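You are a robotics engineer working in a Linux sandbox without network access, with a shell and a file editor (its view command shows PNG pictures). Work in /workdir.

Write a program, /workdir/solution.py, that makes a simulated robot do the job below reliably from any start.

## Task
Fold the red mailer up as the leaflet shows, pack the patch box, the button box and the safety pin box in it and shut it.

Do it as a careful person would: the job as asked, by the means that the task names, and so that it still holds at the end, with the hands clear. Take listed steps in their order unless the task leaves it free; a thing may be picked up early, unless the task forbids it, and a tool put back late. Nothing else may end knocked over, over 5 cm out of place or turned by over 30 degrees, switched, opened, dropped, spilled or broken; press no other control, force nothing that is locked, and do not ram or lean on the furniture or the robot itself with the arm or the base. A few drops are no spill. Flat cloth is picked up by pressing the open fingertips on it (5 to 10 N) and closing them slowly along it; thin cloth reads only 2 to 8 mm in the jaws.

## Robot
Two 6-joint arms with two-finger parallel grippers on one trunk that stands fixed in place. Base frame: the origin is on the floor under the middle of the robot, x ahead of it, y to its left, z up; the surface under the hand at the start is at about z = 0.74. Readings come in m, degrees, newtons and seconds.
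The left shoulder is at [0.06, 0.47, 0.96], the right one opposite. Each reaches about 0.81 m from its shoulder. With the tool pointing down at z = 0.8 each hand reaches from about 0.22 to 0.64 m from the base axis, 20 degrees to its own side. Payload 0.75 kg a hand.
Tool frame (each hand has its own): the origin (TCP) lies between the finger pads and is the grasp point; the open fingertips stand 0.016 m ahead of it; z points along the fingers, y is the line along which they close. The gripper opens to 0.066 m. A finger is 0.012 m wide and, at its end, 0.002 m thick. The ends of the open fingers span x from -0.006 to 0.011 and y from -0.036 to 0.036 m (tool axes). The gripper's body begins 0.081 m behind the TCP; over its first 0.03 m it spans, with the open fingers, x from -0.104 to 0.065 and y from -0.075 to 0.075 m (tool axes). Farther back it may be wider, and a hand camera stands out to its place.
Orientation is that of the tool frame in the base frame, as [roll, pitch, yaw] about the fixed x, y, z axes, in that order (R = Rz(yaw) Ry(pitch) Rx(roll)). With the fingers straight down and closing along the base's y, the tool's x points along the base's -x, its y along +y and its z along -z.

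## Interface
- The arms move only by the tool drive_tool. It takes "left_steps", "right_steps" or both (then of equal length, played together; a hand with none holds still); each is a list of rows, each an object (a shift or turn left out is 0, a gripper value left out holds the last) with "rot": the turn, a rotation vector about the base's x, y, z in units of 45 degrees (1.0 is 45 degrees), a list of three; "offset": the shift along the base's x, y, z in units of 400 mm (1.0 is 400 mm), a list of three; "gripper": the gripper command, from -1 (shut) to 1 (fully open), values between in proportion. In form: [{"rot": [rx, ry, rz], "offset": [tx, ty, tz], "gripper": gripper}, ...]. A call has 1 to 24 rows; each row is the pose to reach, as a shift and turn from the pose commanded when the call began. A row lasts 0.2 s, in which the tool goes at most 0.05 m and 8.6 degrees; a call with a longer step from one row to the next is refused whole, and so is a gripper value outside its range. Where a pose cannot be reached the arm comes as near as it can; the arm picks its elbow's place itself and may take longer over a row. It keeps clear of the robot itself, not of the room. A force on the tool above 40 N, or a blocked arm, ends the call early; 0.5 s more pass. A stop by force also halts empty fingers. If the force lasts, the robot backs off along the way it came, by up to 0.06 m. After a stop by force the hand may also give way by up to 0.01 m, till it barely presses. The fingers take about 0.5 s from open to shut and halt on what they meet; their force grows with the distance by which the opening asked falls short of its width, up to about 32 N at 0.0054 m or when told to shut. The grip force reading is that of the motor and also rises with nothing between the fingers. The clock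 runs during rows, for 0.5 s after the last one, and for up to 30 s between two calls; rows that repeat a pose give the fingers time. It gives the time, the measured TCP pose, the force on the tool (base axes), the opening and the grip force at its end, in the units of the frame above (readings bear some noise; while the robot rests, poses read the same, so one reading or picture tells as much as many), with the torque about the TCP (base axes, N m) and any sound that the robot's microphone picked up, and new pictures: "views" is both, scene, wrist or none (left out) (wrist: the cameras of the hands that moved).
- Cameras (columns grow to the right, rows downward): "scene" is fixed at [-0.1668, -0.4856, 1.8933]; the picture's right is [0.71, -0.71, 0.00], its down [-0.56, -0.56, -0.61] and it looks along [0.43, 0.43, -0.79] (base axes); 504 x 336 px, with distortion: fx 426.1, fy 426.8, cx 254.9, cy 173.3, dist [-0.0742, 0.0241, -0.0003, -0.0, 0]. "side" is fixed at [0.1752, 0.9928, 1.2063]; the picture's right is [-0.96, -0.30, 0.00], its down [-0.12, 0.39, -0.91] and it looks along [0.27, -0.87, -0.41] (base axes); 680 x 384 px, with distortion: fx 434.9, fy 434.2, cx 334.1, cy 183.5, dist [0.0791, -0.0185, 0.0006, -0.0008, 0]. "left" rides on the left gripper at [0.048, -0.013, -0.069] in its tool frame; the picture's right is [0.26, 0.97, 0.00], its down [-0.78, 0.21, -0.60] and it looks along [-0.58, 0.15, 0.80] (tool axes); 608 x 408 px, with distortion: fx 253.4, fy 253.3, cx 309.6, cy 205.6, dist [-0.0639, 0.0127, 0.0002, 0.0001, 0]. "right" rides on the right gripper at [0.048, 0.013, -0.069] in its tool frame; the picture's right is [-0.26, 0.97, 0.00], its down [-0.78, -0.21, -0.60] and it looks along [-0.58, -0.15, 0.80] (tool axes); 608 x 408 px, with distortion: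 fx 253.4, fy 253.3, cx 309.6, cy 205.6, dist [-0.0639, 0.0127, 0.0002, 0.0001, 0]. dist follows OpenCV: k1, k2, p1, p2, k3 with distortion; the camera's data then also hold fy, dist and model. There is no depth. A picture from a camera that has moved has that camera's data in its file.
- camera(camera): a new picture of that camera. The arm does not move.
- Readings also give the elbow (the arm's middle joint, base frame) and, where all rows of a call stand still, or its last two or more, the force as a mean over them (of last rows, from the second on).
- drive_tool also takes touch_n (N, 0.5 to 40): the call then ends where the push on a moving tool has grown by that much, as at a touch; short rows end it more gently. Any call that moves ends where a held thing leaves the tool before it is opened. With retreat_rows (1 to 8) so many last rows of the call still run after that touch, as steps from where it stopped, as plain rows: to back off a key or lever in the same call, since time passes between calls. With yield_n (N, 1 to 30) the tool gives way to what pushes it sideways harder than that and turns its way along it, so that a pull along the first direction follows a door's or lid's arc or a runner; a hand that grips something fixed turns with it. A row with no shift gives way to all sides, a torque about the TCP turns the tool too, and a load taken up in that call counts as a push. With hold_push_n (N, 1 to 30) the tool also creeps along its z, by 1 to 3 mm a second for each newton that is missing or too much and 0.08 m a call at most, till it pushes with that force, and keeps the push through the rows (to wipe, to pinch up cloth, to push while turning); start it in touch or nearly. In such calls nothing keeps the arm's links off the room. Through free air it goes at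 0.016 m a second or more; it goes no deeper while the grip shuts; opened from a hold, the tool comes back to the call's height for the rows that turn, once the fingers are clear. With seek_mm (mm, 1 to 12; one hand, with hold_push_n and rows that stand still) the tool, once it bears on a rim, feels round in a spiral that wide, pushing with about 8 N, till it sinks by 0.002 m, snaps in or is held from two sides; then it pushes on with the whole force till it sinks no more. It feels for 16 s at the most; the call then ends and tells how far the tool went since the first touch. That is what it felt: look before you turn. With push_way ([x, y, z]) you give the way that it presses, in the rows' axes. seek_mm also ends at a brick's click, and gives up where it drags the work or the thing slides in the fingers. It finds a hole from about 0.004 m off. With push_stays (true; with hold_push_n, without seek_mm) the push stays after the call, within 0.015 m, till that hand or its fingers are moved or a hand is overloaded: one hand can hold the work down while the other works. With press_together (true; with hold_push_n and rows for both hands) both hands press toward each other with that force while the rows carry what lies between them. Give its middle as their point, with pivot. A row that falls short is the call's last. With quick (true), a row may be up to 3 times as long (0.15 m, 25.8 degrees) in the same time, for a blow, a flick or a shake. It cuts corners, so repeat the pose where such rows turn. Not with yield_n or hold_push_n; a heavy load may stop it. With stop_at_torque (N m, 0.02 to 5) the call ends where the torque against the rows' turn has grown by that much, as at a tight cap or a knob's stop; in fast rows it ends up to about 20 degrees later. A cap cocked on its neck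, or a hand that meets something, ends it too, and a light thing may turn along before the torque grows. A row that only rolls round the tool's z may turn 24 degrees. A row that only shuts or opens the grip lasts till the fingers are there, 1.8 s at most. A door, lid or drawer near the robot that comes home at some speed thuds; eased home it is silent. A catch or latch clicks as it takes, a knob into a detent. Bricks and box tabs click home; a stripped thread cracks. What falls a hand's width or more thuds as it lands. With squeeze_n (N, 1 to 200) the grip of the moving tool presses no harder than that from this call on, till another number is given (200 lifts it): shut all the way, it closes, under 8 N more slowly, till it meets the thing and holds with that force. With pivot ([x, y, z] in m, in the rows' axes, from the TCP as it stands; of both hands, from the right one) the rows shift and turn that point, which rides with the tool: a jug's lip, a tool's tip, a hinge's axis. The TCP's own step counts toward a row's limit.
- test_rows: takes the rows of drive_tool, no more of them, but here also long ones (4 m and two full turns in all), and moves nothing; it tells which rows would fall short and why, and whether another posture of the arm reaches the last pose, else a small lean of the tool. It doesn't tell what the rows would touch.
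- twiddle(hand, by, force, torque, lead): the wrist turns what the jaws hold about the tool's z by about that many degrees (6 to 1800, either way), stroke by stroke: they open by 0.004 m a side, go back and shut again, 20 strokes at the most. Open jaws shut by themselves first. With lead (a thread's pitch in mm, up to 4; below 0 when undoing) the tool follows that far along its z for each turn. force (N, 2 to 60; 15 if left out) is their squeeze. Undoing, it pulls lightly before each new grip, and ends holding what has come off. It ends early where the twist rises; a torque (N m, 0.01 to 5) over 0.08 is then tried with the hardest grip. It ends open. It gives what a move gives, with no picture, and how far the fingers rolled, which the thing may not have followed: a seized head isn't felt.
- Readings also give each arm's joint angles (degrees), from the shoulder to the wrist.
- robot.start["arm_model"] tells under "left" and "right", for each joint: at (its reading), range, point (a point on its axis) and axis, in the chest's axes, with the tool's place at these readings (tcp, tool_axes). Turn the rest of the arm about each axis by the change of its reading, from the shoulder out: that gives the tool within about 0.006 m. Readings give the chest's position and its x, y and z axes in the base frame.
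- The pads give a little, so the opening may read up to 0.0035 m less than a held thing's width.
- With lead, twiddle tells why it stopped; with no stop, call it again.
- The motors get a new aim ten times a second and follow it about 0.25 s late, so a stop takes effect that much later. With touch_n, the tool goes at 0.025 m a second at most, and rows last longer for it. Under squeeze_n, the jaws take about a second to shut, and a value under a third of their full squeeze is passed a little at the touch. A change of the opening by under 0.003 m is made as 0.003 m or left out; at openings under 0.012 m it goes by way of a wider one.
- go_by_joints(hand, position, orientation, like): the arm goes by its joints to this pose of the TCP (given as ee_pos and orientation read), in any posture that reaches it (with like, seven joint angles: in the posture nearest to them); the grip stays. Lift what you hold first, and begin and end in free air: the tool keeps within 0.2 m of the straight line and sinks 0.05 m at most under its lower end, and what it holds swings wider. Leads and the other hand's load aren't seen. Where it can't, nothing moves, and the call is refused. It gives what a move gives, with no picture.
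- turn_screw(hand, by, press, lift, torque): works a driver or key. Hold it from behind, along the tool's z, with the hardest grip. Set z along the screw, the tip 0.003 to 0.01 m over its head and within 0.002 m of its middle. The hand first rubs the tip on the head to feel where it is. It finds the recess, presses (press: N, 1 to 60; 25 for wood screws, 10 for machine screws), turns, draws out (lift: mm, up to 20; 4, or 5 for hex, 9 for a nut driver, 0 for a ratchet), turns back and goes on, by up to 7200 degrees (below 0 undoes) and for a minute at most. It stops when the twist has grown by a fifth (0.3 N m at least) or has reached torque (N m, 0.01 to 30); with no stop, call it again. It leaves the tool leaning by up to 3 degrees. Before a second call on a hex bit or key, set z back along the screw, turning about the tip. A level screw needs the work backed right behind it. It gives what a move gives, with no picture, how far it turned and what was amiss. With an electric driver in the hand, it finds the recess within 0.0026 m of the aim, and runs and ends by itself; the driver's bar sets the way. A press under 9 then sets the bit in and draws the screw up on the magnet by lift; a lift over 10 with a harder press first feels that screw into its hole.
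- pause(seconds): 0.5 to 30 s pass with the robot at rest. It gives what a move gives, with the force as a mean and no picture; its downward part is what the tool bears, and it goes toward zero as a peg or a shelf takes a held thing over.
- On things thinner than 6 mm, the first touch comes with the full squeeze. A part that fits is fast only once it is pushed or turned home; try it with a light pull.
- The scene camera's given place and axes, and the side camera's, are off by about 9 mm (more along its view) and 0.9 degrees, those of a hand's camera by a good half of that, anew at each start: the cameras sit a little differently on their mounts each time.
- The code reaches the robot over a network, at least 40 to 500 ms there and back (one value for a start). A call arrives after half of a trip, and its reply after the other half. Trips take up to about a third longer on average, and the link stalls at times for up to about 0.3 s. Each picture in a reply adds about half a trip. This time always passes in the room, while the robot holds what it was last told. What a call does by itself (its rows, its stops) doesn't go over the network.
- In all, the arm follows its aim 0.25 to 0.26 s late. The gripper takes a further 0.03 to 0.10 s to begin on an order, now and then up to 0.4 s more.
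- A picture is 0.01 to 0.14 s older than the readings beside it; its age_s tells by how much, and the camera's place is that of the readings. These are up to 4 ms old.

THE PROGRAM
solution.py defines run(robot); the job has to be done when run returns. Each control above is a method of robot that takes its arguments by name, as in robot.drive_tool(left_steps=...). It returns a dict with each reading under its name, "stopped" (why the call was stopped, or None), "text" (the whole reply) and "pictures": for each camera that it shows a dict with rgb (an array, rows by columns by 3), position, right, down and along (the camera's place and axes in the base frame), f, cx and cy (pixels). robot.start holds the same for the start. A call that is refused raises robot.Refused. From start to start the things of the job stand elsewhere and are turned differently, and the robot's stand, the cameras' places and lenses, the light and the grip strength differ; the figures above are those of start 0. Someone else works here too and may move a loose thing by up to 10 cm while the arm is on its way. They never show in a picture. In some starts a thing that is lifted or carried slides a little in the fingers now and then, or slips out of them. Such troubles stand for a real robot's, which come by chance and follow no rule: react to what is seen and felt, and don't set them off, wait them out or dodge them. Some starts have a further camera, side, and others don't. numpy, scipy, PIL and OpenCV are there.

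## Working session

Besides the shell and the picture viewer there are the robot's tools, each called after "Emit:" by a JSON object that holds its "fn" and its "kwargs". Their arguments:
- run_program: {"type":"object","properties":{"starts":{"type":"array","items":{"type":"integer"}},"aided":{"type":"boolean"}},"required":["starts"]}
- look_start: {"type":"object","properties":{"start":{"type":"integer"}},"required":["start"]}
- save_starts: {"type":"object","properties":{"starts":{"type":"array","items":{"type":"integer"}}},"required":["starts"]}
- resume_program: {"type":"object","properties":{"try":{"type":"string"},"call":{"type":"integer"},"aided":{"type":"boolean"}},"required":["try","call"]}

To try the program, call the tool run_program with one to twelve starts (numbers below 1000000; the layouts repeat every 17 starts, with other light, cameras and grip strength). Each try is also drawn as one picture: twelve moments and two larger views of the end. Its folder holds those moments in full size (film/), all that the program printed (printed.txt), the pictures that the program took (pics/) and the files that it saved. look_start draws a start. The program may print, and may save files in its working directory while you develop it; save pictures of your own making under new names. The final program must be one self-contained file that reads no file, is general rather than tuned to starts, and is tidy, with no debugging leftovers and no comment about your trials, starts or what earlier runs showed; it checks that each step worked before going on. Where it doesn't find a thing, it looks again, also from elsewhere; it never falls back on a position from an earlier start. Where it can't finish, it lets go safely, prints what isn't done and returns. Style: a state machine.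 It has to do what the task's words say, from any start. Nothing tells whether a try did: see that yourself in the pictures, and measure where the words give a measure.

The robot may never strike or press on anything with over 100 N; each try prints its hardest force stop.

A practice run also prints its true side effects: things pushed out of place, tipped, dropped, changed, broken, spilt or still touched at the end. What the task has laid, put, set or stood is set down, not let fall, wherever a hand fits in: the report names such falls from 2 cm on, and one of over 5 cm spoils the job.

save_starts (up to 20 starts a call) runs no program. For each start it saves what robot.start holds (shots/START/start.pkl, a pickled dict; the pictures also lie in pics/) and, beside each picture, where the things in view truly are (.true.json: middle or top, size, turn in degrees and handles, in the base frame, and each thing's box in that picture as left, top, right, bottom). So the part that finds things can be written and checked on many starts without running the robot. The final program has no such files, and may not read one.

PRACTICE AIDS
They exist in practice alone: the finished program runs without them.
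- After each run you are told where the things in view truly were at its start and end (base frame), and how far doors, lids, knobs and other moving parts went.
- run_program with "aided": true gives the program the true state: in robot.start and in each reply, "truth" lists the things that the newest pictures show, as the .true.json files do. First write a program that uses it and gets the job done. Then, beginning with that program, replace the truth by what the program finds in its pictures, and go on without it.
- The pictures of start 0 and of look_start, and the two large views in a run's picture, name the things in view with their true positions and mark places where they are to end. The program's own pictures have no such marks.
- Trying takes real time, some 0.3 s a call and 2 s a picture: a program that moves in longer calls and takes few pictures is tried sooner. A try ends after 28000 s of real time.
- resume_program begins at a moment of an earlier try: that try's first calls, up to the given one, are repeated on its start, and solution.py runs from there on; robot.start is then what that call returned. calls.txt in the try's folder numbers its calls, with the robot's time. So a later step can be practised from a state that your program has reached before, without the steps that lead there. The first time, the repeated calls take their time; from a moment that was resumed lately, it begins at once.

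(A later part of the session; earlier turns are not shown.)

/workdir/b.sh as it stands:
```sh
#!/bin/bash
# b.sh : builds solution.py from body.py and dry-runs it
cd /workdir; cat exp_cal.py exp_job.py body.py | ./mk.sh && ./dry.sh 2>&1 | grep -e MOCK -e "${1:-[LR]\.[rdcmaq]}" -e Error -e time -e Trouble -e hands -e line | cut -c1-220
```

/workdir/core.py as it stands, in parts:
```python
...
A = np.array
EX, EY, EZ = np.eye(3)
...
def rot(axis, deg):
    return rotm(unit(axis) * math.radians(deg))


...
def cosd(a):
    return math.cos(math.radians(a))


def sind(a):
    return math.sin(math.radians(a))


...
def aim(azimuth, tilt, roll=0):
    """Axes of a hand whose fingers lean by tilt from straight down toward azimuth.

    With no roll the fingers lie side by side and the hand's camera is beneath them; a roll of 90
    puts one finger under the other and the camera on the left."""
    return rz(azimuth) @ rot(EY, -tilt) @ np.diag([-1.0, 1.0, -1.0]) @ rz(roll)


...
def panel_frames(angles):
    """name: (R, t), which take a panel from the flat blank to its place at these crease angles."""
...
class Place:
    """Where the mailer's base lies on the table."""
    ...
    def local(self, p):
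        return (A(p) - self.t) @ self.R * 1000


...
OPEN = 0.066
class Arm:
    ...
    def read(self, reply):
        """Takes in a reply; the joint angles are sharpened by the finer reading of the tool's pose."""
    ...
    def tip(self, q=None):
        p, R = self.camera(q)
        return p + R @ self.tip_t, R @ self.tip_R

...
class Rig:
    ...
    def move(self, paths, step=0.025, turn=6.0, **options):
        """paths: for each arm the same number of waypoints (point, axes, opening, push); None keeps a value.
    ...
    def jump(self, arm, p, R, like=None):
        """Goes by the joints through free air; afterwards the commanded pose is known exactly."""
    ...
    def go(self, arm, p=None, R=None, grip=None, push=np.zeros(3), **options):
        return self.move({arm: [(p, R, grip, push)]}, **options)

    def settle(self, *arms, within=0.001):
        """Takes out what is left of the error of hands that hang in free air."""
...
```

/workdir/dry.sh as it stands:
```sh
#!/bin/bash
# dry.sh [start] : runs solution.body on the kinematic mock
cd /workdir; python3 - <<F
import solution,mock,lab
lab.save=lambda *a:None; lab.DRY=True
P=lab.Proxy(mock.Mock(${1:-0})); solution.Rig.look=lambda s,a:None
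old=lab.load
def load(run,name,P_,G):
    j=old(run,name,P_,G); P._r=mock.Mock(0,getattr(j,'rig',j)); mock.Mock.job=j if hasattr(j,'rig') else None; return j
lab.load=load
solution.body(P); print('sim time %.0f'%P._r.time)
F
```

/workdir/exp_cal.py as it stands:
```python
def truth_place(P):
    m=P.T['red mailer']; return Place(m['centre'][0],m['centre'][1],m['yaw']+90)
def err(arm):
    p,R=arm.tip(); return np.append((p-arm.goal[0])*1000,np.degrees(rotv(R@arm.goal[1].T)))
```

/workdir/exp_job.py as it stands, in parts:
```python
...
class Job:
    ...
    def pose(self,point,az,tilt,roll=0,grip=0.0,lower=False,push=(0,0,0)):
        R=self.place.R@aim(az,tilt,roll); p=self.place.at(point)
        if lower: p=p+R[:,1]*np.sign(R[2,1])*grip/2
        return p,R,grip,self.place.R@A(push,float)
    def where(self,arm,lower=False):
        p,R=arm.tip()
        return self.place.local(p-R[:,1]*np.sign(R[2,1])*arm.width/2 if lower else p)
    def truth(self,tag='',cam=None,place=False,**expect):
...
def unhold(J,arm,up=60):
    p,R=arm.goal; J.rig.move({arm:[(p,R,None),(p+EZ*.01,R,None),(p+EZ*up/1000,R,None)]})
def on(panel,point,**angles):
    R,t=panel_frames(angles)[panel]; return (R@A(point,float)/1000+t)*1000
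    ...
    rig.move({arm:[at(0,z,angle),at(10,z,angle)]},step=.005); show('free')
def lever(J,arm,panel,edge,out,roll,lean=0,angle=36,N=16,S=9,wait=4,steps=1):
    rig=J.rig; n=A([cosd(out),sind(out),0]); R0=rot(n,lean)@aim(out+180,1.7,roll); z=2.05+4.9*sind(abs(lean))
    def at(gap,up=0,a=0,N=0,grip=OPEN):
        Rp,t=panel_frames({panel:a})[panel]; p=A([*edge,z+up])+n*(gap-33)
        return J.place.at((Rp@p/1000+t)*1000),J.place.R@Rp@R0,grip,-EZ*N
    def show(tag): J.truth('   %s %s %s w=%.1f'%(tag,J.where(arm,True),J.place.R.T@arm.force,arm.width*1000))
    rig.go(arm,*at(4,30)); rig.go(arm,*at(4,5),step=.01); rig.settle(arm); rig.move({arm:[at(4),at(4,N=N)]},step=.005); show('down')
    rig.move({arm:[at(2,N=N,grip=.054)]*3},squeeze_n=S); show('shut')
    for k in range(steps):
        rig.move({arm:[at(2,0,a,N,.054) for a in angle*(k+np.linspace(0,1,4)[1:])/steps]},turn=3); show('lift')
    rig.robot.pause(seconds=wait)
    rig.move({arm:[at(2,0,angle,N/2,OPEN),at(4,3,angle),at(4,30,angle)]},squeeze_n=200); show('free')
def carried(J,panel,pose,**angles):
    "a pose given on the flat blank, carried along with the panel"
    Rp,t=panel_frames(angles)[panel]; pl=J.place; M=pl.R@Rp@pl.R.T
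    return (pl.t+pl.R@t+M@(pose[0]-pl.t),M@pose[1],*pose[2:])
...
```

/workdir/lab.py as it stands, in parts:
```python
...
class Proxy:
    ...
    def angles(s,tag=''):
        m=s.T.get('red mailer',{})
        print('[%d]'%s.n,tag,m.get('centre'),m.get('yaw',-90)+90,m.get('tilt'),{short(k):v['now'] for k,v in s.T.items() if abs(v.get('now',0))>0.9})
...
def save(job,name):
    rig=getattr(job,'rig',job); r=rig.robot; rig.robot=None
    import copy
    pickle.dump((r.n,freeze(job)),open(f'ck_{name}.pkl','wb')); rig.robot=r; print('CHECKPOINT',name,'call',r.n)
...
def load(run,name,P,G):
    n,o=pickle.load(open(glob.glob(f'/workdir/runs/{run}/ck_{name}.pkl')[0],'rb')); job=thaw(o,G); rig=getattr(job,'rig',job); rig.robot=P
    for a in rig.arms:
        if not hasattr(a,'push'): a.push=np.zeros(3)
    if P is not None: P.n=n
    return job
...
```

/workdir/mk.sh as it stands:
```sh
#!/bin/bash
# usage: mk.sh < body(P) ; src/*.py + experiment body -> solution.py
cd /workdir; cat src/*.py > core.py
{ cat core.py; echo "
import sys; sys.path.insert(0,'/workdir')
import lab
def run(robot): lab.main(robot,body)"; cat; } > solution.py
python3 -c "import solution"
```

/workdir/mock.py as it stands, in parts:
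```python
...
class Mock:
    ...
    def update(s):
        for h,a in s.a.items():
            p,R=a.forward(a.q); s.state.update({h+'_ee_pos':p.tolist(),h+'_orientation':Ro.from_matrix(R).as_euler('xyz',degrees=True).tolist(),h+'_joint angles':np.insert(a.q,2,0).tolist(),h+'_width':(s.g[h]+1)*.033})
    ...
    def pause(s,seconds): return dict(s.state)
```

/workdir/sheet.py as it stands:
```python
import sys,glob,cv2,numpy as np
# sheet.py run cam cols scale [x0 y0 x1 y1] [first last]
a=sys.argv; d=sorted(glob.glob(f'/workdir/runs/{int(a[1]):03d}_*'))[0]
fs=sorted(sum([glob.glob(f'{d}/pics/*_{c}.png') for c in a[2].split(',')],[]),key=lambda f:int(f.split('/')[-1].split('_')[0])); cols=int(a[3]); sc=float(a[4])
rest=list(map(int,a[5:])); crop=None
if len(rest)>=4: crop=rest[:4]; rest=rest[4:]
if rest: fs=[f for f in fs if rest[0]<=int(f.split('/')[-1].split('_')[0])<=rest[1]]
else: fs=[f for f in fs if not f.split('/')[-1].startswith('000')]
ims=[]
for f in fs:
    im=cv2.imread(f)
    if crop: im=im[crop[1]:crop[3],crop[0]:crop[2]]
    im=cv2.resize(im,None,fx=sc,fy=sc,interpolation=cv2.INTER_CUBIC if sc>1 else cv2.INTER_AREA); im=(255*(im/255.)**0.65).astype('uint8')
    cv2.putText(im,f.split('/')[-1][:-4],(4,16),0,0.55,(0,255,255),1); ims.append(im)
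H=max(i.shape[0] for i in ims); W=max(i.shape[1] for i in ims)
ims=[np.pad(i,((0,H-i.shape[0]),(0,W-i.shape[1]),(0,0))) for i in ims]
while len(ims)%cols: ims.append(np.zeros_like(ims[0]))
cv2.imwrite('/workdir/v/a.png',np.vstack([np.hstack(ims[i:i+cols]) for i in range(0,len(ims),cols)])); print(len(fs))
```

```bash
cd /workdir; cat runs/030_start0/out.txt; python3 sheet.py 30 scene 4 1.4 130 30 370 250
```

```text
[138] dragged at [38.  3.  1.] yaw +2 tilt 0 lw=17
hold [ -10.6 -206.6    6. ] [ 5.5  5.2 21.9]
[ 49.5  23.5 104.5  -2.   53.   -7.7]
[148]    down [-134.5   51.    -0.1] [-0.5 -3.  19.2] w=65.8 at [ 1. -1.  2.] yaw +0 tilt 0 
[149]    shut [-128.6   51.2    0.4] [-2.1  5.7 15.5] w=59.6 at [ 1. -1.  2.] yaw +0 tilt 0 
[150]    lift [-67.7  54.5   4. ] [-2.4  2.7  3.8] w=54.1 at [ 1. -1.  2.] yaw +0 tilt 0 
[152]    free [-50.1  54.2  27.4] [-6.1  5.  -2.5] w=65.6 at [15. -4. 19.] yaw -4 tilt 7 front=-1.1 back=-0.7 rfe=0.9 ro=2.0 rt=2.5 ri=2.1
[153]  at [16. -5. 20.] yaw -4 tilt 7 front=-1.1 back=-0.7 rfe=1.0 ro=2.2 rt=2.5 ri=2.3
CHECKPOINT B call 153
[ -13.6   32.2  101.6 -106.3  -58.7  145. ]
[158]    pinch [193.1 115.   21.7] [-1.1 -2.1  2. ] w2.0 at [6. 0. 3.] yaw -1 tilt 1 lid=-0.9 rfe=1.3 rbe=1.3 tuck=0.7 lw=33
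[160]    carry 15 [183.9 114.6  55. ] [ 4.5 -2.5 -3.6] w2.0 at [ 5.  1. 10.] yaw -1 tilt 4 back=8 lid=6 rfe=1.3 rbe=1.3 ro=1.9 rt=0.8 tuck=0.7 lw=31 ri=0.9
[162]    carry 40 [154.  119.7  98. ] [ 4.7 -0.6 -4.2] w2.0 at [-1.  1. 15.] yaw +1 tilt 4 back=28 lid=11 rfe=1.3 rbe=1.3 ro=-1.5 rt=2.3 tuck=0.7 lw=22 ri=3.0
[164]    carry 70 [ 98.8 122.1 131.1] [ 2.2 -1.4 -0.1] w2.0 at [-2.  2. 12.] yaw +1 tilt 2 back=64 lid=6 rfe=1.3 rbe=1.3 ro=-2.2 rt=2.1 lw=14 ri=2.6
[166]    carry 95 [ 44.7 123.  135.8] [ 4.1 -1.   0.4] w2.0 at [-3.  3. 10.] yaw +1 tilt 2 lid=4.1 rfe=1.3 rbe=1.3 ro=-1.7 rt=1.7 lw=6 ri=2.2
[168]    carry 120 [ -4.1 123.2 119.5] [ 3.6 -2.2  0.2] w2.2 at [-4.  3.  8.] yaw +2 tilt 2 rfe=1.3 rbe=1.3 ro=-0.6 rt=1.1 lw=-3.4 ri=1.4 rw=1.3
[170]    carry 140 [-34.3 122.1  96.3] [ 4.   0.4 -2.8] w2.0 at [-5.  4.  6.] yaw +2 tilt 2 lbe=-1.8 lo=-1.0 rfe=2.3 rbe=-3.4 ro=2.5 lw=-11 rw=1.3
[172]    carry 160 [-58.5 122.3  65. ] [ 1.5 15.2 12.1] w3.3 at [-8.  3.  2.] yaw +3 tilt 0 lbe=-15 rfe=1.3 rbe=-15 lw=-19 rw=1.3
[174]    held [-58.5 122.3  65. ] [ 1.5 15.2 12.1] w3.3 at [-9.  3.  2.] yaw +3 tilt 0 lbe=-28 rfe=1.3 rbe=-28 lw=-20 rw=1.3
[176]    out [ 43.9 179.8 137.5] [ 2.5 -0.7 -3.3] w29.9 at [-9.  3.  2.] yaw +3 tilt 0 lbe=-12 rfe=1.3 rbe=-12 lw=-2.3 rw=1.3
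[177]  at [-9.  3.  2.] yaw +3 tilt 0 lbe=-12 rfe=1.3 rbe=-12 lw=-2.3 rw=1.3
CHECKPOINT C call 177
real time 117 s
12
```

View /workdir/v/a.png

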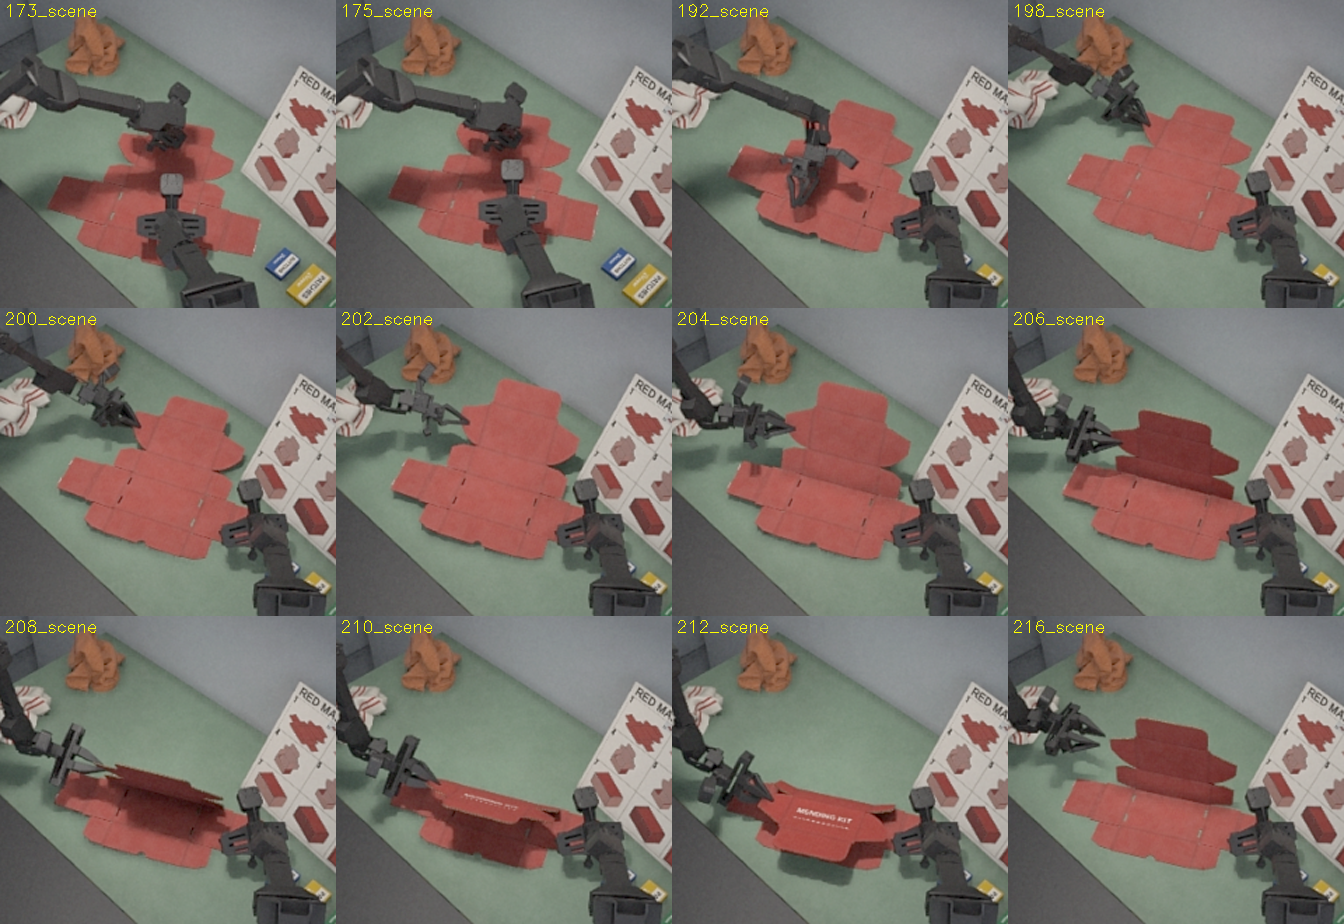

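```bash
cd /workdir
cat > body.py <<'E'
def body(P):
    J=lab.load('030_start0','C',P,globals()); rig=J.rig; L,R=rig.arms; J.angles.update(back=88,lid=0,lw=0,front=0)
    rig.go(L,*J.pose((0,200,150),-90,70,-90,.03)); rig.jump(L,*J.pose((-95,50,70),0,2,90)[:2]); J.truth('','scene',place=True); J.truth('','left')
    def trial(Y,N,S,gap=3,lean=0,tilt=1.7,X=-132,ang=11):
        n=A([-1,0,0]); R0=rot(n,lean)@aim(0,tilt,90); z=2.05+4.9*sind(abs(lean)); print('trial',Y,N,S,gap,lean,tilt)
        def at(gap,up=0,a=0,N=0,grip=OPEN):
            Rp,t=panel_frames({'front':a})['front']; p=A([X,Y,z+up])+n*(gap-33)
            return J.place.at((Rp@p/1000+t)*1000),J.place.R@Rp@R0,grip,-EZ*N
        def show(tag):
            p,Rm=L.tip(); f=[J.place.local(p+s*Rm[:,1]*L.width/2)[[0,2]] for s in (1,-1)]
            J.truth('   %s %s %s F%s w=%.1f g=%.0f'%(tag,*f,J.place.R.T@L.force,L.width*1000,P.log[-1]['r']['left_grip_force']))
        rig.go(L,*at(gap,12)); rig.go(L,*at(gap,5),step=.01); rig.settle(L); rig.move({L:[at(gap),at(gap,N=N)]},step=.005); show('down')
        rig.move({L:[at(gap/2,N=N,grip=.054)]*5},squeeze_n=S); show('shut')
        rig.move({L:[at(gap/2,0,ang,N,.054)]},turn=3); show('lift')
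        rig.move({L:[at(gap/2,0,0,N,.054),at(gap,0,0,N/2),at(gap,12)]},squeeze_n=200,turn=3); J.truth('   free',place=True)
    trial(50,16,9); trial(50,12,12); trial(50,16,16); trial(50,9,8); trial(50,12,12,lean=-20); trial(50,12,12,tilt=2.6); trial(0,12,12,X=-123.5); trial(60,20,22)
E
./b.sh '[L]\.[rdcmaq]'
```

```text
      ~ jump L.f+:lid=0 L.f+:lw=0 L.f-:back=0 L.f-:lid=0 L.f-:lw=0 L.rail:lid=0 L.rail:tuck=6 L.rail:lw=0 L.d405:lid=0 L.d405:tuck=0 L.d405:lw=0 R.f+:rt=1 R.f+:ri=0 R.f-:ri=0 L.q6=1
sim time 101
```

```bash
cd /workdir; sed -i 's/rig.go(L,\*J.pose((0,200,150),-90,70,-90,.03)); rig.jump(L,\*J.pose((-95,50,70),0,2,90)\[:2\]);/rig.go(L,*J.pose((-10,200,200),-100,70,-90,.03)); rig.go(L,*J.pose((-120,130,200),-110,50,-90,.03)); rig.jump(L,*J.pose((-130,100,200),0,2,90)[:2]); rig.go(L,*J.pose((-95,50,70),0,2,90,OPEN));/' body.py; ./b.sh '[L]\.[rdcmaq]'
```

```text
      ~ jump R.f+:rt=1 R.f+:ri=0 R.f-:ri=0 L.q6=1
sim time 106
```

Emit:
{"fn": "resume_program", "kwargs": {"try": "030_start0", "call": 177, "aided": true}}

```text
start 0: the program ran to its end; ended at 430 s after 74 calls; force stops 0; side effects: kit box right inner is still touched; picture: runs/031_start0/film.png
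truly, at the start (base frame, m): red mailer middle [0.361, 0.286, 0.741], turned -74.0 degrees; patch box middle [0.398, -0.048, 0.748], turned -84.0 degrees; red mailer inside top [0.365, 0.287, 0.743], turned -74.0 degrees; button box middle [0.298, -0.054, 0.748], turned -105.0 degrees; safety pin box middle [0.476, -0.035, 0.748], turned -108.0 degrees; red mailer front wall middle [0.27, 0.26, 0.741], turned to 0.0 degrees (shut 90.0, open 0.0); red mailer right front ear middle [0.304, 0.143, 0.741], turned to -0.0 degrees (shut 90.0, open 0.0); red mailer right outer wall middle [0.398, 0.156, 0.741], turned to -0.0 degrees (shut 90.0, open 0.0); red mailer back wall middle [0.453, 0.312, 0.741], turned to -0.0 degrees (shut 90.0, open 0.0); red mailer right inner wall middle [0.42, 0.08, 0.741], turned to 0.0 degrees (shut 90.0, open 0.0); red mailer right wall top middle [0.409, 0.118, 0.741], turned to 0.0 degrees (shut 90.0, open 0.0); red mailer left front ear middle [0.237, 0.377, 0.741], turned to -0.0 degrees (shut 90.0, open 0.0); red mailer right back ear middle [0.485, 0.195, 0.741], turned to 0.0 degrees (shut 90.0, open 0.0); red mailer left outer wall middle [0.324, 0.416, 0.741], turned to -0.0 degrees (shut 90.0, open 0.0); red mailer left back ear middle [0.418, 0.428, 0.741], turned to 0.0 degrees (shut 90.0, open 0.0); red mailer left wall top middle [0.313, 0.454, 0.741], turned to 0.0 degrees (shut 90.0, open 0.0)
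truly, at the end (base frame, m): red mailer middle [0.443, 0.173, 0.742], turned -60.0 degrees; patch box middle [0.508, -0.232, 0.748], turned 180.0 degrees; button box middle [0.51, -0.157, 0.748], turned -180.0 degrees; safety pin box middle [0.509, -0.307, 0.748], turned -180.0 degrees; red mailer right inner wall middle [0.55, -0.012, 0.741], turned to 0.3 degrees (shut 90.0, open 0.0); red mailer right wall top middle [0.53, 0.022, 0.741], turned to -0.3 degrees (shut 90.0, open 0.0); red mailer front wall middle [0.36, 0.126, 0.742], turned to 0.0 degrees (shut 90.0, open 0.0); red mailer left front ear middle [0.3, 0.231, 0.742], turned to 0.1 degrees (shut 90.0, open 0.0); red mailer right outer wall middle [0.51, 0.057, 0.742], turned to -0.0 degrees (shut 90.0, open 0.0); red mailer right front ear middle [0.422, 0.021, 0.742], turned to 1.3 degrees (shut 90.0, open 0.0); red mailer right back ear middle [0.562, 0.103, 0.776], turned to -11.8 degrees (shut 90.0, open 0.0); red mailer left outer wall middle [0.375, 0.29, 0.742], turned to 0.1 degrees (shut 90.0, open 0.0); red mailer left wall top middle [0.355, 0.325, 0.742], turned to -0.0 degrees (shut 90.0, open 0.0); red mailer right lid wing middle [0.557, 0.107, 0.871], turned to 1.3 degrees (shut 90.0, open 0.0); red mailer back wall middle [0.497, 0.205, 0.778], turned to 83.7 degrees (shut 90.0, open 0.0); red mailer left back ear middle [0.441, 0.312, 0.776], turned to -11.8 degrees (shut 90.0, open 0.0)
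truly, parts that move: red mailer front wall turns from 90 (shut) to 0 (open) degrees: 0 at the start, -1.1 to 11.1 on the way, 0 at the end; red mailer right front ear turns from 90 (shut) to 0 (open) degrees: -0 at the start, -0 to 2.3 on the way, 1.3 at the end; red mailer right outer wall turns from 90 (shut) to 0 (open) degrees: -0 at the start, -2.2 to 2.5 on the way, -0 at the end; red mailer back wall turns from 90 (shut) to 0 (open) degrees: -0 at the start, -0.7 to 83.9 on the way, 83.7 at the end; red mailer right inner wall turns from 90 (shut) to 0 (open) degrees: 0 at the start, 0 to 3 on the way, 0.3 at the end; red mailer right wall top turns from 90 (shut) to 0 (open) degrees: 0 at the start, -0.4 to 2.5 on the way, -0.3 at the end; red mailer left front ear turns from 90 (shut) to 0 (open) degrees: -0 at the start, -0 to 0.1 on the way, 0.1 at the end; red mailer right back ear turns from 90 (shut) to 0 (open) degrees: 0 at the start, -27.8 to 1.3 on the way, -11.8 at the end
```

```bash
cd /workdir; cat runs/031_start0/out.txt | sed 's/ lbe=.*//; s/ rfe=.*//; s/tilt 0//; s/back=84//'
```

```text
[182]  at [-9.  3.  2.] yaw +3   lid=7
[183]  at [0. 0. 2.] yaw +0   lid=7
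trial 50 16 9 3 0 1.7
[187]    down [-68.1   2.5] [-134.1    0.4] F[-0.5 -4.  21.5] w=66.0 g=0 at [0. 0. 2.] yaw +0  
[188]    shut [-68.6   2.7] [-129.3    0.5] F[-1.4  4.2 15.5] w=60.7 g=9 at [0. 0. 2.] yaw +0  
[189]    lift [-69.5   2.7] [-123.8   11.6] F[ 0.2  1.5 12.3] w=55.0 g=0 at [0. 0. 2.] yaw +0  
[190]    free at [-0. -0.  2.] yaw +0  
trial 50 12 12 3 0 1.7
[196]    down [-68.5   2.6] [-134.5    0.1] F[-0.5 -1.7 16.8] w=66.0 g=0 at [-0. -0.  2.] yaw +0  
[197]    shut [-68.6   2.7] [-129.4    0.3] F[ 0.5 -3.4 16.3] w=60.9 g=10 at [-0. -0.  2.] yaw +0  
[198]    lift [-68.1   4.7] [-128.2   14.3] F[-0.2  3.1 11. ] w=60.9 g=9 at [-0. -0.  2.] yaw +0  front=11 
[199]    free at [0. 1. 2.] yaw +0  
trial 50 16 16 3 0 1.7
[205]    down [-68.3   2.6] [-134.     0.4] F[-0.4 -1.9 18.2] w=65.8 g=0 at [0. 0. 2.] yaw +0  
[206]    shut [-68.9   2.5] [-129.3    0.3] F[-2.8  3.2 14.5] w=60.5 g=15 at [-0. -1.  2.] yaw +0  
[207]    lift [-68.6   4.8] [-128.4   14.3] F[-1.5  1.9 14.4] w=60.5 g=14 at [0. 0. 2.] yaw +0  front=11 
[208]    free at [0. 0. 2.] yaw +0  
trial 50 9 8 3 0 1.7
[214]    down [-69.    2.6] [-135.     0.4] F[-0.1 -1.7 17. ] w=66.0 g=0 at [0. 0. 2.] yaw +0  
[215]    shut [-68.9   2.7] [-129.2    0.7] F[-2.7  8.2 15.7] w=60.3 g=8 at [0. 0. 2.] yaw +0  
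[216]    lift [-68.3   4.7] [-127.9   14.1] F[-1.7  4.5 10.7] w=60.3 g=9 at [0. 0. 2.] yaw +0  front=11 
[217]    free at [0. 0. 2.] yaw +0  
trial 50 12 12 3 -20 1.7
[223]    down [-70.2   4.2] [-136.     2.4] F[-0.6 -1.7 14.7] w=65.8 g=0 at [0. 0. 2.] yaw +0  
[224]    shut [-70.5   4.3] [-129.1    2.5] F[-2.3  8.1 16.3] w=58.7 g=9 at [0. 0. 2.] yaw +0  
[225]    lift [-70.    4.6] [-124.7   13.5] F[-1.4  4.6  9.5] w=55.4 g=0 at [0. 0. 2.] yaw +0  
[226]    free at [0. 0. 2.] yaw +0  
trial 50 12 12 3 0 2.6
[232]    down [-70.    2.9] [-135.5    0.1] F[ 1.7 -0.5 18.7] w=65.6 g=0 at [0. 0. 2.] yaw +0  
[233]    shut [-72.2   2.5] [-129.7    0. ] F[-1.3 -2.6 19.1] w=57.6 g=13 at [-0. -1.  2.] yaw +0  
[234]    lift [-71.8   4.9] [-128.8   13.1] F[-3.3  5.  15.9] w=57.6 g=13 at [-0. -1.  2.] yaw +0  front=10 
[235]    free at [0. 0. 2.] yaw +0  
trial 0 12 12 3 0 1.7
[239]    down [-60.6   2.8] [-126.6    0.8] F[-0.6 -0.1 16.7] w=66.0 g=0 at [0. 0. 2.] yaw +0   lid=7
[240]    shut [-60.6   2.5] [-120.7    0.5] F[-1.8  4.7 16.6] w=60.1 g=10 at [0. 0. 2.] yaw +0   lid=7
[241]    lift [-60.2   3.2] [-119.6   12.8] F[-1.1  2.7 12.8] w=60.1 g=10 at [0. 0. 2.] yaw +0  front=11  lid=7
[242]    free at [0. 0. 2.] yaw +0   lid=7
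trial 60 20 22 3 0 1.7
[248]    down [-68.4   2.5] [-134.4    0.2] F[-0.4  1.1 27.1] w=66.0 g=0 at [0. 0. 2.] yaw +0  
[249]    shut [-68.9   2.6] [-129.4    0.7] F[-3.3  7.8 23.2] w=60.5 g=20 at [-0. -1.  2.] yaw +0  
[250]    lift [-68.5   4.6] [-128.3   14.1] F[-2.8  7.  22.9] w=60.5 g=19 at [-0. -1.  2.] yaw +0  front=11 
[251]    free at [-0. -1.  2.] yaw +0  
real time 187 s
```

```bash
cd /workdir
python3 - <<'E'
s=open('exp_job.py').read()
a=s.index('def lever('); b=s.index('def carried(')
s=s[:a]+'''def lever(J,arm,panel,edge,out,roll,lean=0,angle=36,N=15,S=16,wait=4,gap=3):
    rig=J.rig; n=A([cosd(out),sind(out),0]); R0=rot(n,lean)@aim(out+180,1.9,roll); z=2.05+4.9*sind(abs(lean))
    def at(gap,up=0,a=0,N=0,grip=OPEN):
        Rp,t=panel_frames({panel:a})[panel]; p=A([*edge,z+up])+n*(gap-33)
        return J.place.at((Rp@p/1000+t)*1000),J.place.R@Rp@R0,grip,-EZ*N
    def show(tag): J.truth('   %s %s %s w=%.1f'%(tag,J.where(arm,True),J.place.R.T@arm.force,arm.width*1000))
    rig.go(arm,*at(gap,30)); rig.go(arm,*at(gap,5),step=.01); rig.settle(arm); rig.move({arm:[at(gap),at(gap,N=N)]},step=.005); show('down')
    rig.move({arm:[at(gap/2-1,N=N,grip=.052)]*4},squeeze_n=S); show('shut')
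    rig.move({arm:[at(gap/2-1,0,a,N,.052) for a in angle*np.linspace(0,1,4)[1:]]},turn=3); show('lift')
    rig.robot.pause(seconds=wait)
    rig.move({arm:[at(gap/2-1,0,angle*.5,N/2,.052),at(gap,0,angle*.5,2),at(gap,4,angle*.5),at(gap,30,angle*.5)]},squeeze_n=S); rig.move({arm:[(None,None,None)]},squeeze_n=200); show('free')
'''+s[b:]
open('exp_job.py','w').write(s)
E
cat > body.py <<'E'
def body(P):
    J=lab.load('030_start0','C',P,globals()); rig=J.rig; L,R=rig.arms; J.angles.update(back=84,lid=7,lw=0,front=0)
    def show(tag,cam=None,arm=L,**k): J.truth('   %s %s %s w%.1f'%(tag,J.where(arm,True),J.place.R.T@arm.force,arm.width*1000),cam,**k)
    rig.go(L,*J.pose((-10,200,200),-100,70,-90,.03)); rig.go(L,*J.pose((-120,130,200),-110,50,-90,.03)); rig.jump(L,*J.pose((-130,100,200),0,2,90)[:2]); rig.go(L,*J.pose((-95,50,70),0,2,90,OPEN)); J.truth('','scene',place=True)
    lever(J,L,'front',(-132,40),180,90,0,34,wait=7); J.truth('','scene',place=True,front=19); Y=-25
    def low(p,tilt,g=OPEN): return J.pose(p,0,tilt,90,g,True)
    def pinch(th,g=0,off=0): return carried(J,'front',J.pose((-114,Y,1.5+off),0,90,90,g),front=th)
    rig.move({L:[low((-135,Y,70),30),low((-142,Y,25),50)]}); rig.move({L:[low((-138,Y,5),52),low((-116,Y,5),52)]},step=.008); show('under')
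    rig.move({L:[pinch(36,.05,23),pinch(42,.012,4),pinch(45)]},step=.005); show('pinch','scene',front=45)
    rig.move({L:[pinch(th) for th in (58,72,85)]},step=.008); show('up','scene',front=85)
    def push(th,tilt,g=.03): return low(on('front',(-116,Y,-.5),front=th),tilt,g)
    for th,tilt in ((100,25),(120,35),(140,35),(162,32)):
        rig.go(L,*push(th,tilt),step=.008); show('push %d'%th,'scene',front=th)
    P.pause(seconds=5); show('held','side')
    rig.move({L:[push(140,35),push(115,35),push(95,35),push(80,35),low((-85,Y,100),30,.03)]},step=.012); show('free','scene',front=90)
    J.truth('','side'); lab.save(J,'E')
E
./b.sh '[L]\.[rdcmaq]'
```

```text
      ~ jump R.f+:rt=1 R.f+:ri=0 R.f-:ri=0 L.q6=1
      ~ drive L.f+:front=0 L.f-:front=0 L.motor:tuck=6 L.arm:tuck=7 R.f+:rt=1 R.f+:ri=0 R.f-:ri=0
      ~ drive L.f+:front=0 L.motor:tuck=6 L.arm:tuck=7 R.f+:rt=1 R.f+:ri=0 R.f-:ri=0
sim time 50
```

Emit:
{"fn": "resume_program", "kwargs": {"try": "030_start0", "call": 177, "aided": true}}

```text
start 0: the program ran to its end; ended at 368 s after 35 calls; force stops 0; side effects: kit box right inner is still touched; picture: runs/032_start0/film.png
truly, at the start (base frame, m): red mailer middle [0.361, 0.286, 0.741], turned -74.0 degrees; patch box middle [0.398, -0.048, 0.748], turned -84.0 degrees; red mailer inside top [0.365, 0.287, 0.743], turned -74.0 degrees; button box middle [0.298, -0.054, 0.748], turned -105.0 degrees; safety pin box middle [0.476, -0.035, 0.748], turned -108.0 degrees; red mailer front wall middle [0.27, 0.26, 0.741], turned to 0.0 degrees (shut 90.0, open 0.0); red mailer right front ear middle [0.304, 0.143, 0.741], turned to -0.0 degrees (shut 90.0, open 0.0); red mailer right outer wall middle [0.398, 0.156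, 0.741], turned to -0.0 degrees (shut 90.0, open 0.0); red mailer back wall middle [0.453, 0.312, 0.741], turned to -0.0 degrees (shut 90.0, open 0.0); red mailer right inner wall middle [0.42, 0.08, 0.741], turned to 0.0 degrees (shut 90.0, open 0.0); red mailer right wall top middle [0.409, 0.118, 0.741], turned to 0.0 degrees (shut 90.0, open 0.0); red mailer left front ear middle [0.237, 0.377, 0.741], turned to -0.0 degrees (shut 90.0, open 0.0); red mailer right back ear middle [0.485, 0.195, 0.741], turned to 0.0 degrees (shut 90.0, open 0.0); red mailer left outer wall middle [0.324, 0.416, 0.741], turned to -0.0 degrees (shut 90.0, open 0.0); red mailer left back ear middle [0.418, 0.428, 0.741], turned to 0.0 degrees (shut 90.0, open 0.0); red mailer left wall top middle [0.313, 0.454, 0.741], turned to 0.0 degrees (shut 90.0, open 0.0)
truly, at the end (base frame, m): red mailer middle [0.448, 0.175, 0.742], turned -61.0 degrees; patch box middle [0.508, -0.232, 0.748], turned 180.0 degrees; red mailer inside top [0.451, 0.177, 0.743], turned -61.0 degrees; button box middle [0.51, -0.157, 0.748], turned -180.0 degrees; safety pin box middle [0.509, -0.307, 0.748], turned -180.0 degrees; red mailer right inner wall middle [0.551, -0.013, 0.741], turned to 0.1 degrees (shut 90.0, open 0.0); red mailer right wall top middle [0.532, 0.021, 0.741], turned to -0.1 degrees (shut 90.0, open 0.0); red mailer right outer wall middle [0.513, 0.056, 0.742], turned to -0.0 degrees (shut 90.0, open 0.0); red mailer front wall middle [0.394, 0.145, 0.778], turned to 86.8 degrees (shut 90.0, open 0.0); red mailer right front ear middle [0.448, 0.037, 0.776], turned to -11.2 degrees (shut 90.0, open 0.0); red mailer right back ear middle [0.566, 0.102, 0.776], turned to -11.8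 degrees (shut 90.0, open 0.0); red mailer lid middle [0.506, 0.206, 0.872], turned to 7.3 degrees (shut 90.0, open 0.0); red mailer right lid wing middle [0.56, 0.106, 0.871], turned to 1.3 degrees (shut 90.0, open 0.0); red mailer back wall middle [0.503, 0.205, 0.778], turned to 83.7 degrees (shut 90.0, open 0.0); red mailer left front ear middle [0.332, 0.249, 0.776], turned to -11.2 degrees (shut 90.0, open 0.0); red mailer tuck flap middle [0.504, 0.205, 0.962], turned to 0.7 degrees (shut 90.0, open 0.0)
truly, parts that move: red mailer front wall turns from 90 (shut) to 0 (open) degrees: 0 at the start, 0 to 148.2 on the way, 86.8 at the end; red mailer right front ear turns from 90 (shut) to 0 (open) degrees: -0 at the start, -27.8 to 1.3 on the way, -11.2 at the end; red mailer right outer wall turns from 90 (shut) to 0 (open) degrees: -0 at the start, -2 to 1.7 on the way, -0 at the end; red mailer back wall turns from 90 (shut) to 0 (open) degrees: -0 at the start, -0 to 83.9 on the way, 83.7 at the end; red mailer right inner wall turns from 90 (shut) to 0 (open) degrees: 0 at the start, 0 to 3.5 on the way, 0.1 at the end; red mailer right wall top turns from 90 (shut) to 0 (open) degrees: 0 at the start, -0.3 to 3.1 on the way, -0.1 at the end; red mailer left front ear turns from 90 (shut) to 0 (open) degrees: -0 at the start, -27.8 to 0.1 on the way, -11.2 at the end; red mailer right back ear turns from 90 (shut) to 0 (open) degrees: 0 at the start, -11.9 to 0 on the way, -11.8 at the end
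```

```bash
cd /workdir; cat runs/032_start0/out.txt | sed 's/ rbe=-12//; s/ lbe=-12//; s/back=84 lid=7//'; python3 sheet.py 32 scene 4 1.4 150 40 350 230
```

```text
[182]  at [-9.  3.  2.] yaw +3 tilt 0  rfe=1.3 lw=-2.3
[187]    down [-135.1   40.8    0.5] [-1.9  1.2 19.5] w=66.0 at [0. 0. 2.] yaw +0 tilt 0 back=84 rfe=1.3 rw=1.3
[188]    shut [-129.3   41.1    0.7] [-1.4  3.2 13.7] w=59.8 at [-0. -0.  2.] yaw +0 tilt 0 back=84 rfe=1.3 rw=1.3
[189]    lift [-66.7  41.5   9.2] [-1.8  5.9 15.7] w=59.6 at [-0. -0.  2.] yaw +0 tilt 0 front=33 back=84 rfe=1.3 rw=1.3
[192]    free [-58.3  39.1  36.1] [ 0.6 -0.4 -1.9] w=66.0 at [0. 0. 2.] yaw +0 tilt 0 front=13  rfe=1.3 rw=1.3
[193]  at [0. 0. 2.] yaw +0 tilt 0 front=13  rfe=1.3 rw=1.3
[195]    under [-114.7  -25.7    6.3] [-0.6 -4.3 -2.9] w66.0 at [0. 0. 2.] yaw +0 tilt 0 front=13  rfe=1.3 rw=1.3
[197]    pinch [-99.  -22.4  35.8] [-0.  -3.1  0.5] w7.3 at [ 1. -1. 18.] yaw +0 tilt 5 front=31  rfe=1.3 ro=-2.0 rt=3.1 ri=3.5 rw=1.3
[199]    up [-64.1 -24.5  56. ] [-1.3  4.1  0.2] w2.2 at [-0. -1. 13.] yaw +0 tilt 4 front=82  rfe=1.3 rt=1.8 ri=1.9 rw=1.3
[201]    push 100 [-59.6 -25.1  56.7] [-3.8 -0.7  0.4] w30.8 at [ 1. -1. 13.] yaw +0 tilt 5 front=87  rfe=1.3 ro=1.7 rt=1.3 ri=1.6 rw=1.3
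[203]    push 120 [-39.3 -26.4  52.2] [-3.5 -0.7  1.9] w30.6 at [ 1. -0.  2.] yaw +0 tilt 0 front=110  rfe=0.7 tuck=0.7 rw=1.3
[205]    push 140 [-20.9 -26.5  41.7] [-2.9  4.4  3.4] w30.4 at [ 1. -0.  2.] yaw +0 tilt 0 front=133  rw=1.3
[207]    push 162 [-11.1 -28.   34.8] [-10.   14.4  20.2] w29.7 at [ 5. -1.  1.] yaw -1 tilt 0 front=143  lfe=-11 rfe=-11 lw=-2.3 rw=1.3
[209]    held [-11.1 -28.   34.8] [-10.   14.4  20.2] w29.7 at [ 5. -1.  1.] yaw -1 tilt 0 front=148  lfe=-28 rfe=-28 rw=1.3
[211]    free [-83.9 -26.  101.3] [-0.  -0.8 -1.8] w30.1 at [ 5. -1.  2.] yaw -1 tilt 0 front=87  lfe=-11 rfe=-11 tuck=0.7 rw=1.3
[212]  at [ 5. -1.  2.] yaw -1 tilt 0 front=87  lfe=-11 rfe=-11 tuck=0.7 rw=1.3
CHECKPOINT E call 212
real time 97 s
9
```

View /workdir/v/a.png

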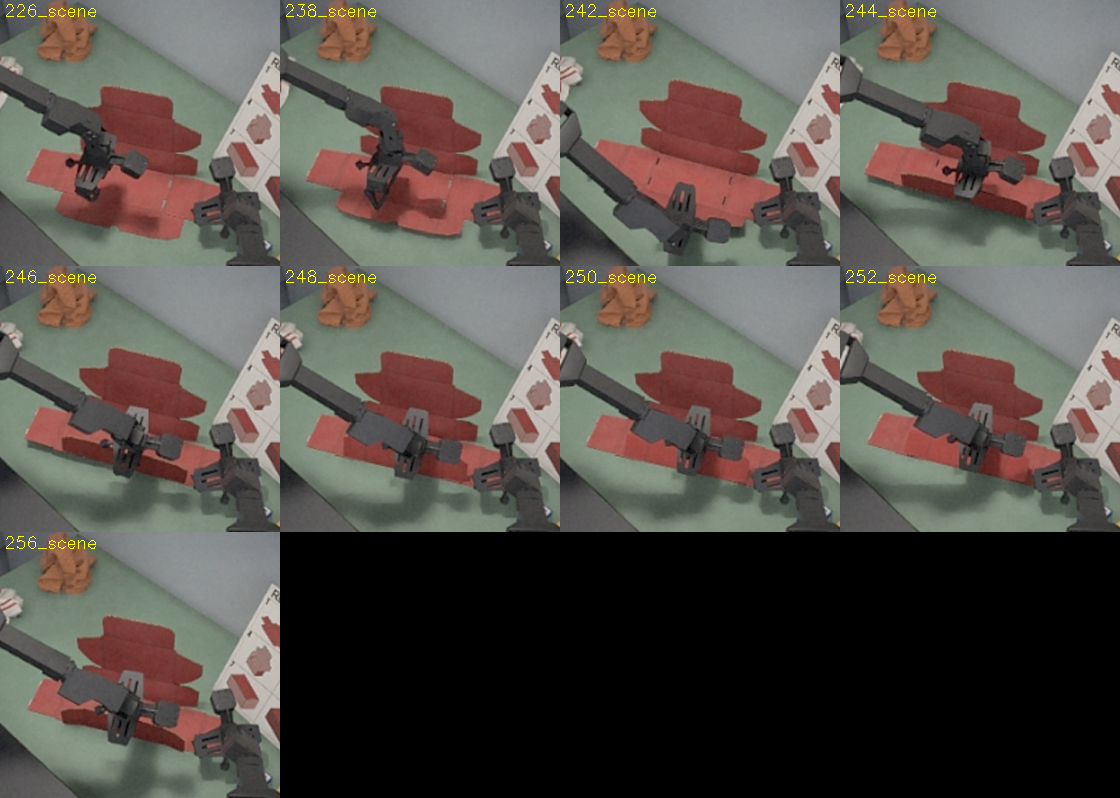

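```bash
cd /workdir
cp body.py keep_front.py
cat >> exp_job.py <<'E'
def stand_on(J,arm,Y,X=-15,force=18):
    rig=J.rig; s=-arm.sign
    def at(z,N=0): return J.pose((X,Y,z),0,0,180,OPEN,push=(0,0,-N))
    rig.go(arm,*at(130)); rig.go(arm,*at(12)); rig.move({arm:[at(3),at(3,force)]},step=.005); print('hold',J.where(arm),arm.force)
def front_ear(J,arm):
    rig=J.rig; s=-arm.sign; e='lr'[s<0]+'fe'
    def at(X,Y,g,z=45): return J.pose((X-g/2,s*Y,z),0,0,-90*s,g/1000)
    def show(tag,**k): J.truth('   %s %s %s w=%.1f'%(tag,J.where(arm),J.place.R.T@arm.force,arm.width*1000),arm.side,**k)
    rig.go(arm,*at(-92,132,30,100)); rig.go(arm,*at(-92,132,30)); show('behind')
    rig.move({arm:[at(-50,132,35),at(-27,116,42),at(-17,97,46)]},step=.01); show('swept',**{e:100})
    rig.move({arm:[at(-21,77,41),at(-33,64,29),at(-46,60,16)]},step=.008); show('folded',**{e:165})
    rig.move({arm:[at(-52,60,10)]*2},squeeze_n=8); show('squeezed',**{e:170})
    rig.move({arm:[at(-35,62,28),at(-20,70,44),at(-18,72,48,100)]},squeeze_n=200,step=.012); show('free',**{e:92})
def back_ear(J,arm,peak=158):
    rig=J.rig; s=-arm.sign; e='lr'[s<0]+'be'
    def at(a,az,r=46,back=0):
        p,R,g,f=J.pose(on(e,(76,s*(95+r),-3),back=88,**{e:a}),s*az,55); return p-R[:,2]*back/1000,R,g,f
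    def show(tag,**k): J.truth('   %s %s %s'%(tag,J.where(arm),J.place.R.T@arm.force),arm.side,**k)
    rig.move({arm:[at(-30,-100,back=70),at(-30,-100)]}); show('behind')
    rig.move({arm:[at(0,-100),at(30,-97),at(60,-92),at(90,-87)]},step=.01); show('swept',**{e:90})
    rig.move({arm:[at(115,-84),at(140,-81),at(peak,-79)]},step=.008); show('folded',**{e:peak})
    rig.robot.pause(seconds=4)
    p,R,g,f=at(85,-88)
    rig.move({arm:[at(135,-82),at(110,-85),at(85,-88),at(70,-88),at(70,-88,back=60)]},step=.012); show('free',**{e:88})
E
cat > body.py <<'E'
def body(P):
    J=lab.load('032_start0','E',P,globals()); rig=J.rig; L,R=rig.arms; J.angles.update(back=84,lid=7,lw=0,front=87,lfe=-11,rfe=-11,lbe=-12,rbe=-12)
    J.truth('','scene',place=True); unhold(J,R,150); rig.go(R,A([.3,-.25,.95]),aim(30,10))
    def grab(z,g): return J.pose((-61,35,z),0,0,90,g)
    rig.move({L:[grab(100,.03),grab(55,.03),grab(55,0),grab(55,0)]}); way=[]
    for J.place in (Place(.41,.165,17),Place(.37,.15,5),Place(.35,.08,0),Place(.35,.01,0)): way.append(grab(55,0))
    rig.move({L:way},step=.015,turn=3); rig.move({L:[grab(55,.03),grab(130,.03)]}); J.truth('moved','scene',place=True)
    rig.go(L,*J.pose((-100,150,140),0,0,90,.03)); rig.jump(L,*J.pose((-100,150,140),0,0,-90)[:2]); rig.jump(R,*J.pose((-60,-150,160),0,0,180)[:2]); print(L.q,R.q)
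    stand_on(J,R,-95); lab.save(J,'F')
    front_ear(J,L); J.truth('','scene')
    rig.go(L,*J.pose((-30,200,140),0,0,-90,0)); rig.jump(L,*J.pose((60,230,110),-100,50,0)[:2]); print(L.q)
    back_ear(J,L); J.truth('','scene'); J.truth('','side'); lab.save(J,'G')
E
./b.sh '[LR]\.[rdcmaq]'
```

```text
      ~ drive L.f+:front=0 L.f+:lfe=0 L.f+:lw=0 L.f-:front=0 L.f-:lfe=0 L.rail:lw=1 L.d405:lid=0 L.d405:tuck=0 L.d405:lw=0
      ~ drive L.f-:lbe=0 L.d405:lw=5 R.f+:ro=0 R.f-:base=0
      ~ drive L.f+:lbe=0 L.f-:lbe=0 L.d405:lw=5 R.f+:ro=0 R.f-:base=0
      ~ drive L.f+:lbe=0 L.f+:lw=0 L.f-:lbe=0 L.rail:lw=0 L.d405:lid=8 R.f+:ro=0 R.f-:base=0
      ~ drive L.f+:lbe=1 L.f+:lw=0 L.rail:lw=0 L.d405:lid=8 R.f+:ro=0 R.f-:base=0
sim time 63
```

```bash
cd /workdir; python3 - <<'E'
s=open('exp_job.py').read()
s=s.replace("""    def at(a,az,r=46,back=0):
        p,R,g,f=J.pose(on(e,(76,s*(95+r),-3),back=88,**{e:a}),s*az,55)""","""    def at(a,az,back=0):
        r=np.interp(a,(30,110),(47,36)); p,R,g,f=J.pose(on(e,(72,s*(95+r),-3),back=88,**{e:a}),s*az,56)""")
open('exp_job.py','w').write(s)
E
./b.sh '[LR]\.[rdcmaq]'
```

```text
      ~ drive L.f+:front=0 L.f+:lfe=0 L.f+:lw=0 L.f-:front=0 L.f-:lfe=0 L.rail:lw=1 L.d405:lid=0 L.d405:tuck=0 L.d405:lw=0
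      ~ drive L.f-:lbe=1 L.cam-table=7 R.f+:ro=0 R.f-:base=0
      ~ drive L.f+:lbe=0 L.f-:lbe=0 L.cam-table=8 L.cam:li=6 R.f+:ro=0 R.f-:base=0
      ~ drive L.f+:lbe=0 L.f+:lw=0 L.f-:lbe=0 L.rail:lw=4 L.d405:lid=5 L.d405:lw=5 L.cam-table=9 L.cam:lo=6 L.cam:lt=6 L.cam:li=6 R.f+:ro=0 R.f-:base=0
      ~ drive L.cam-table=9 L.cam:lo=7 L.cam:lt=6 L.cam:li=6 R.f+:ro=0 R.f-:base=0
sim time 63
```

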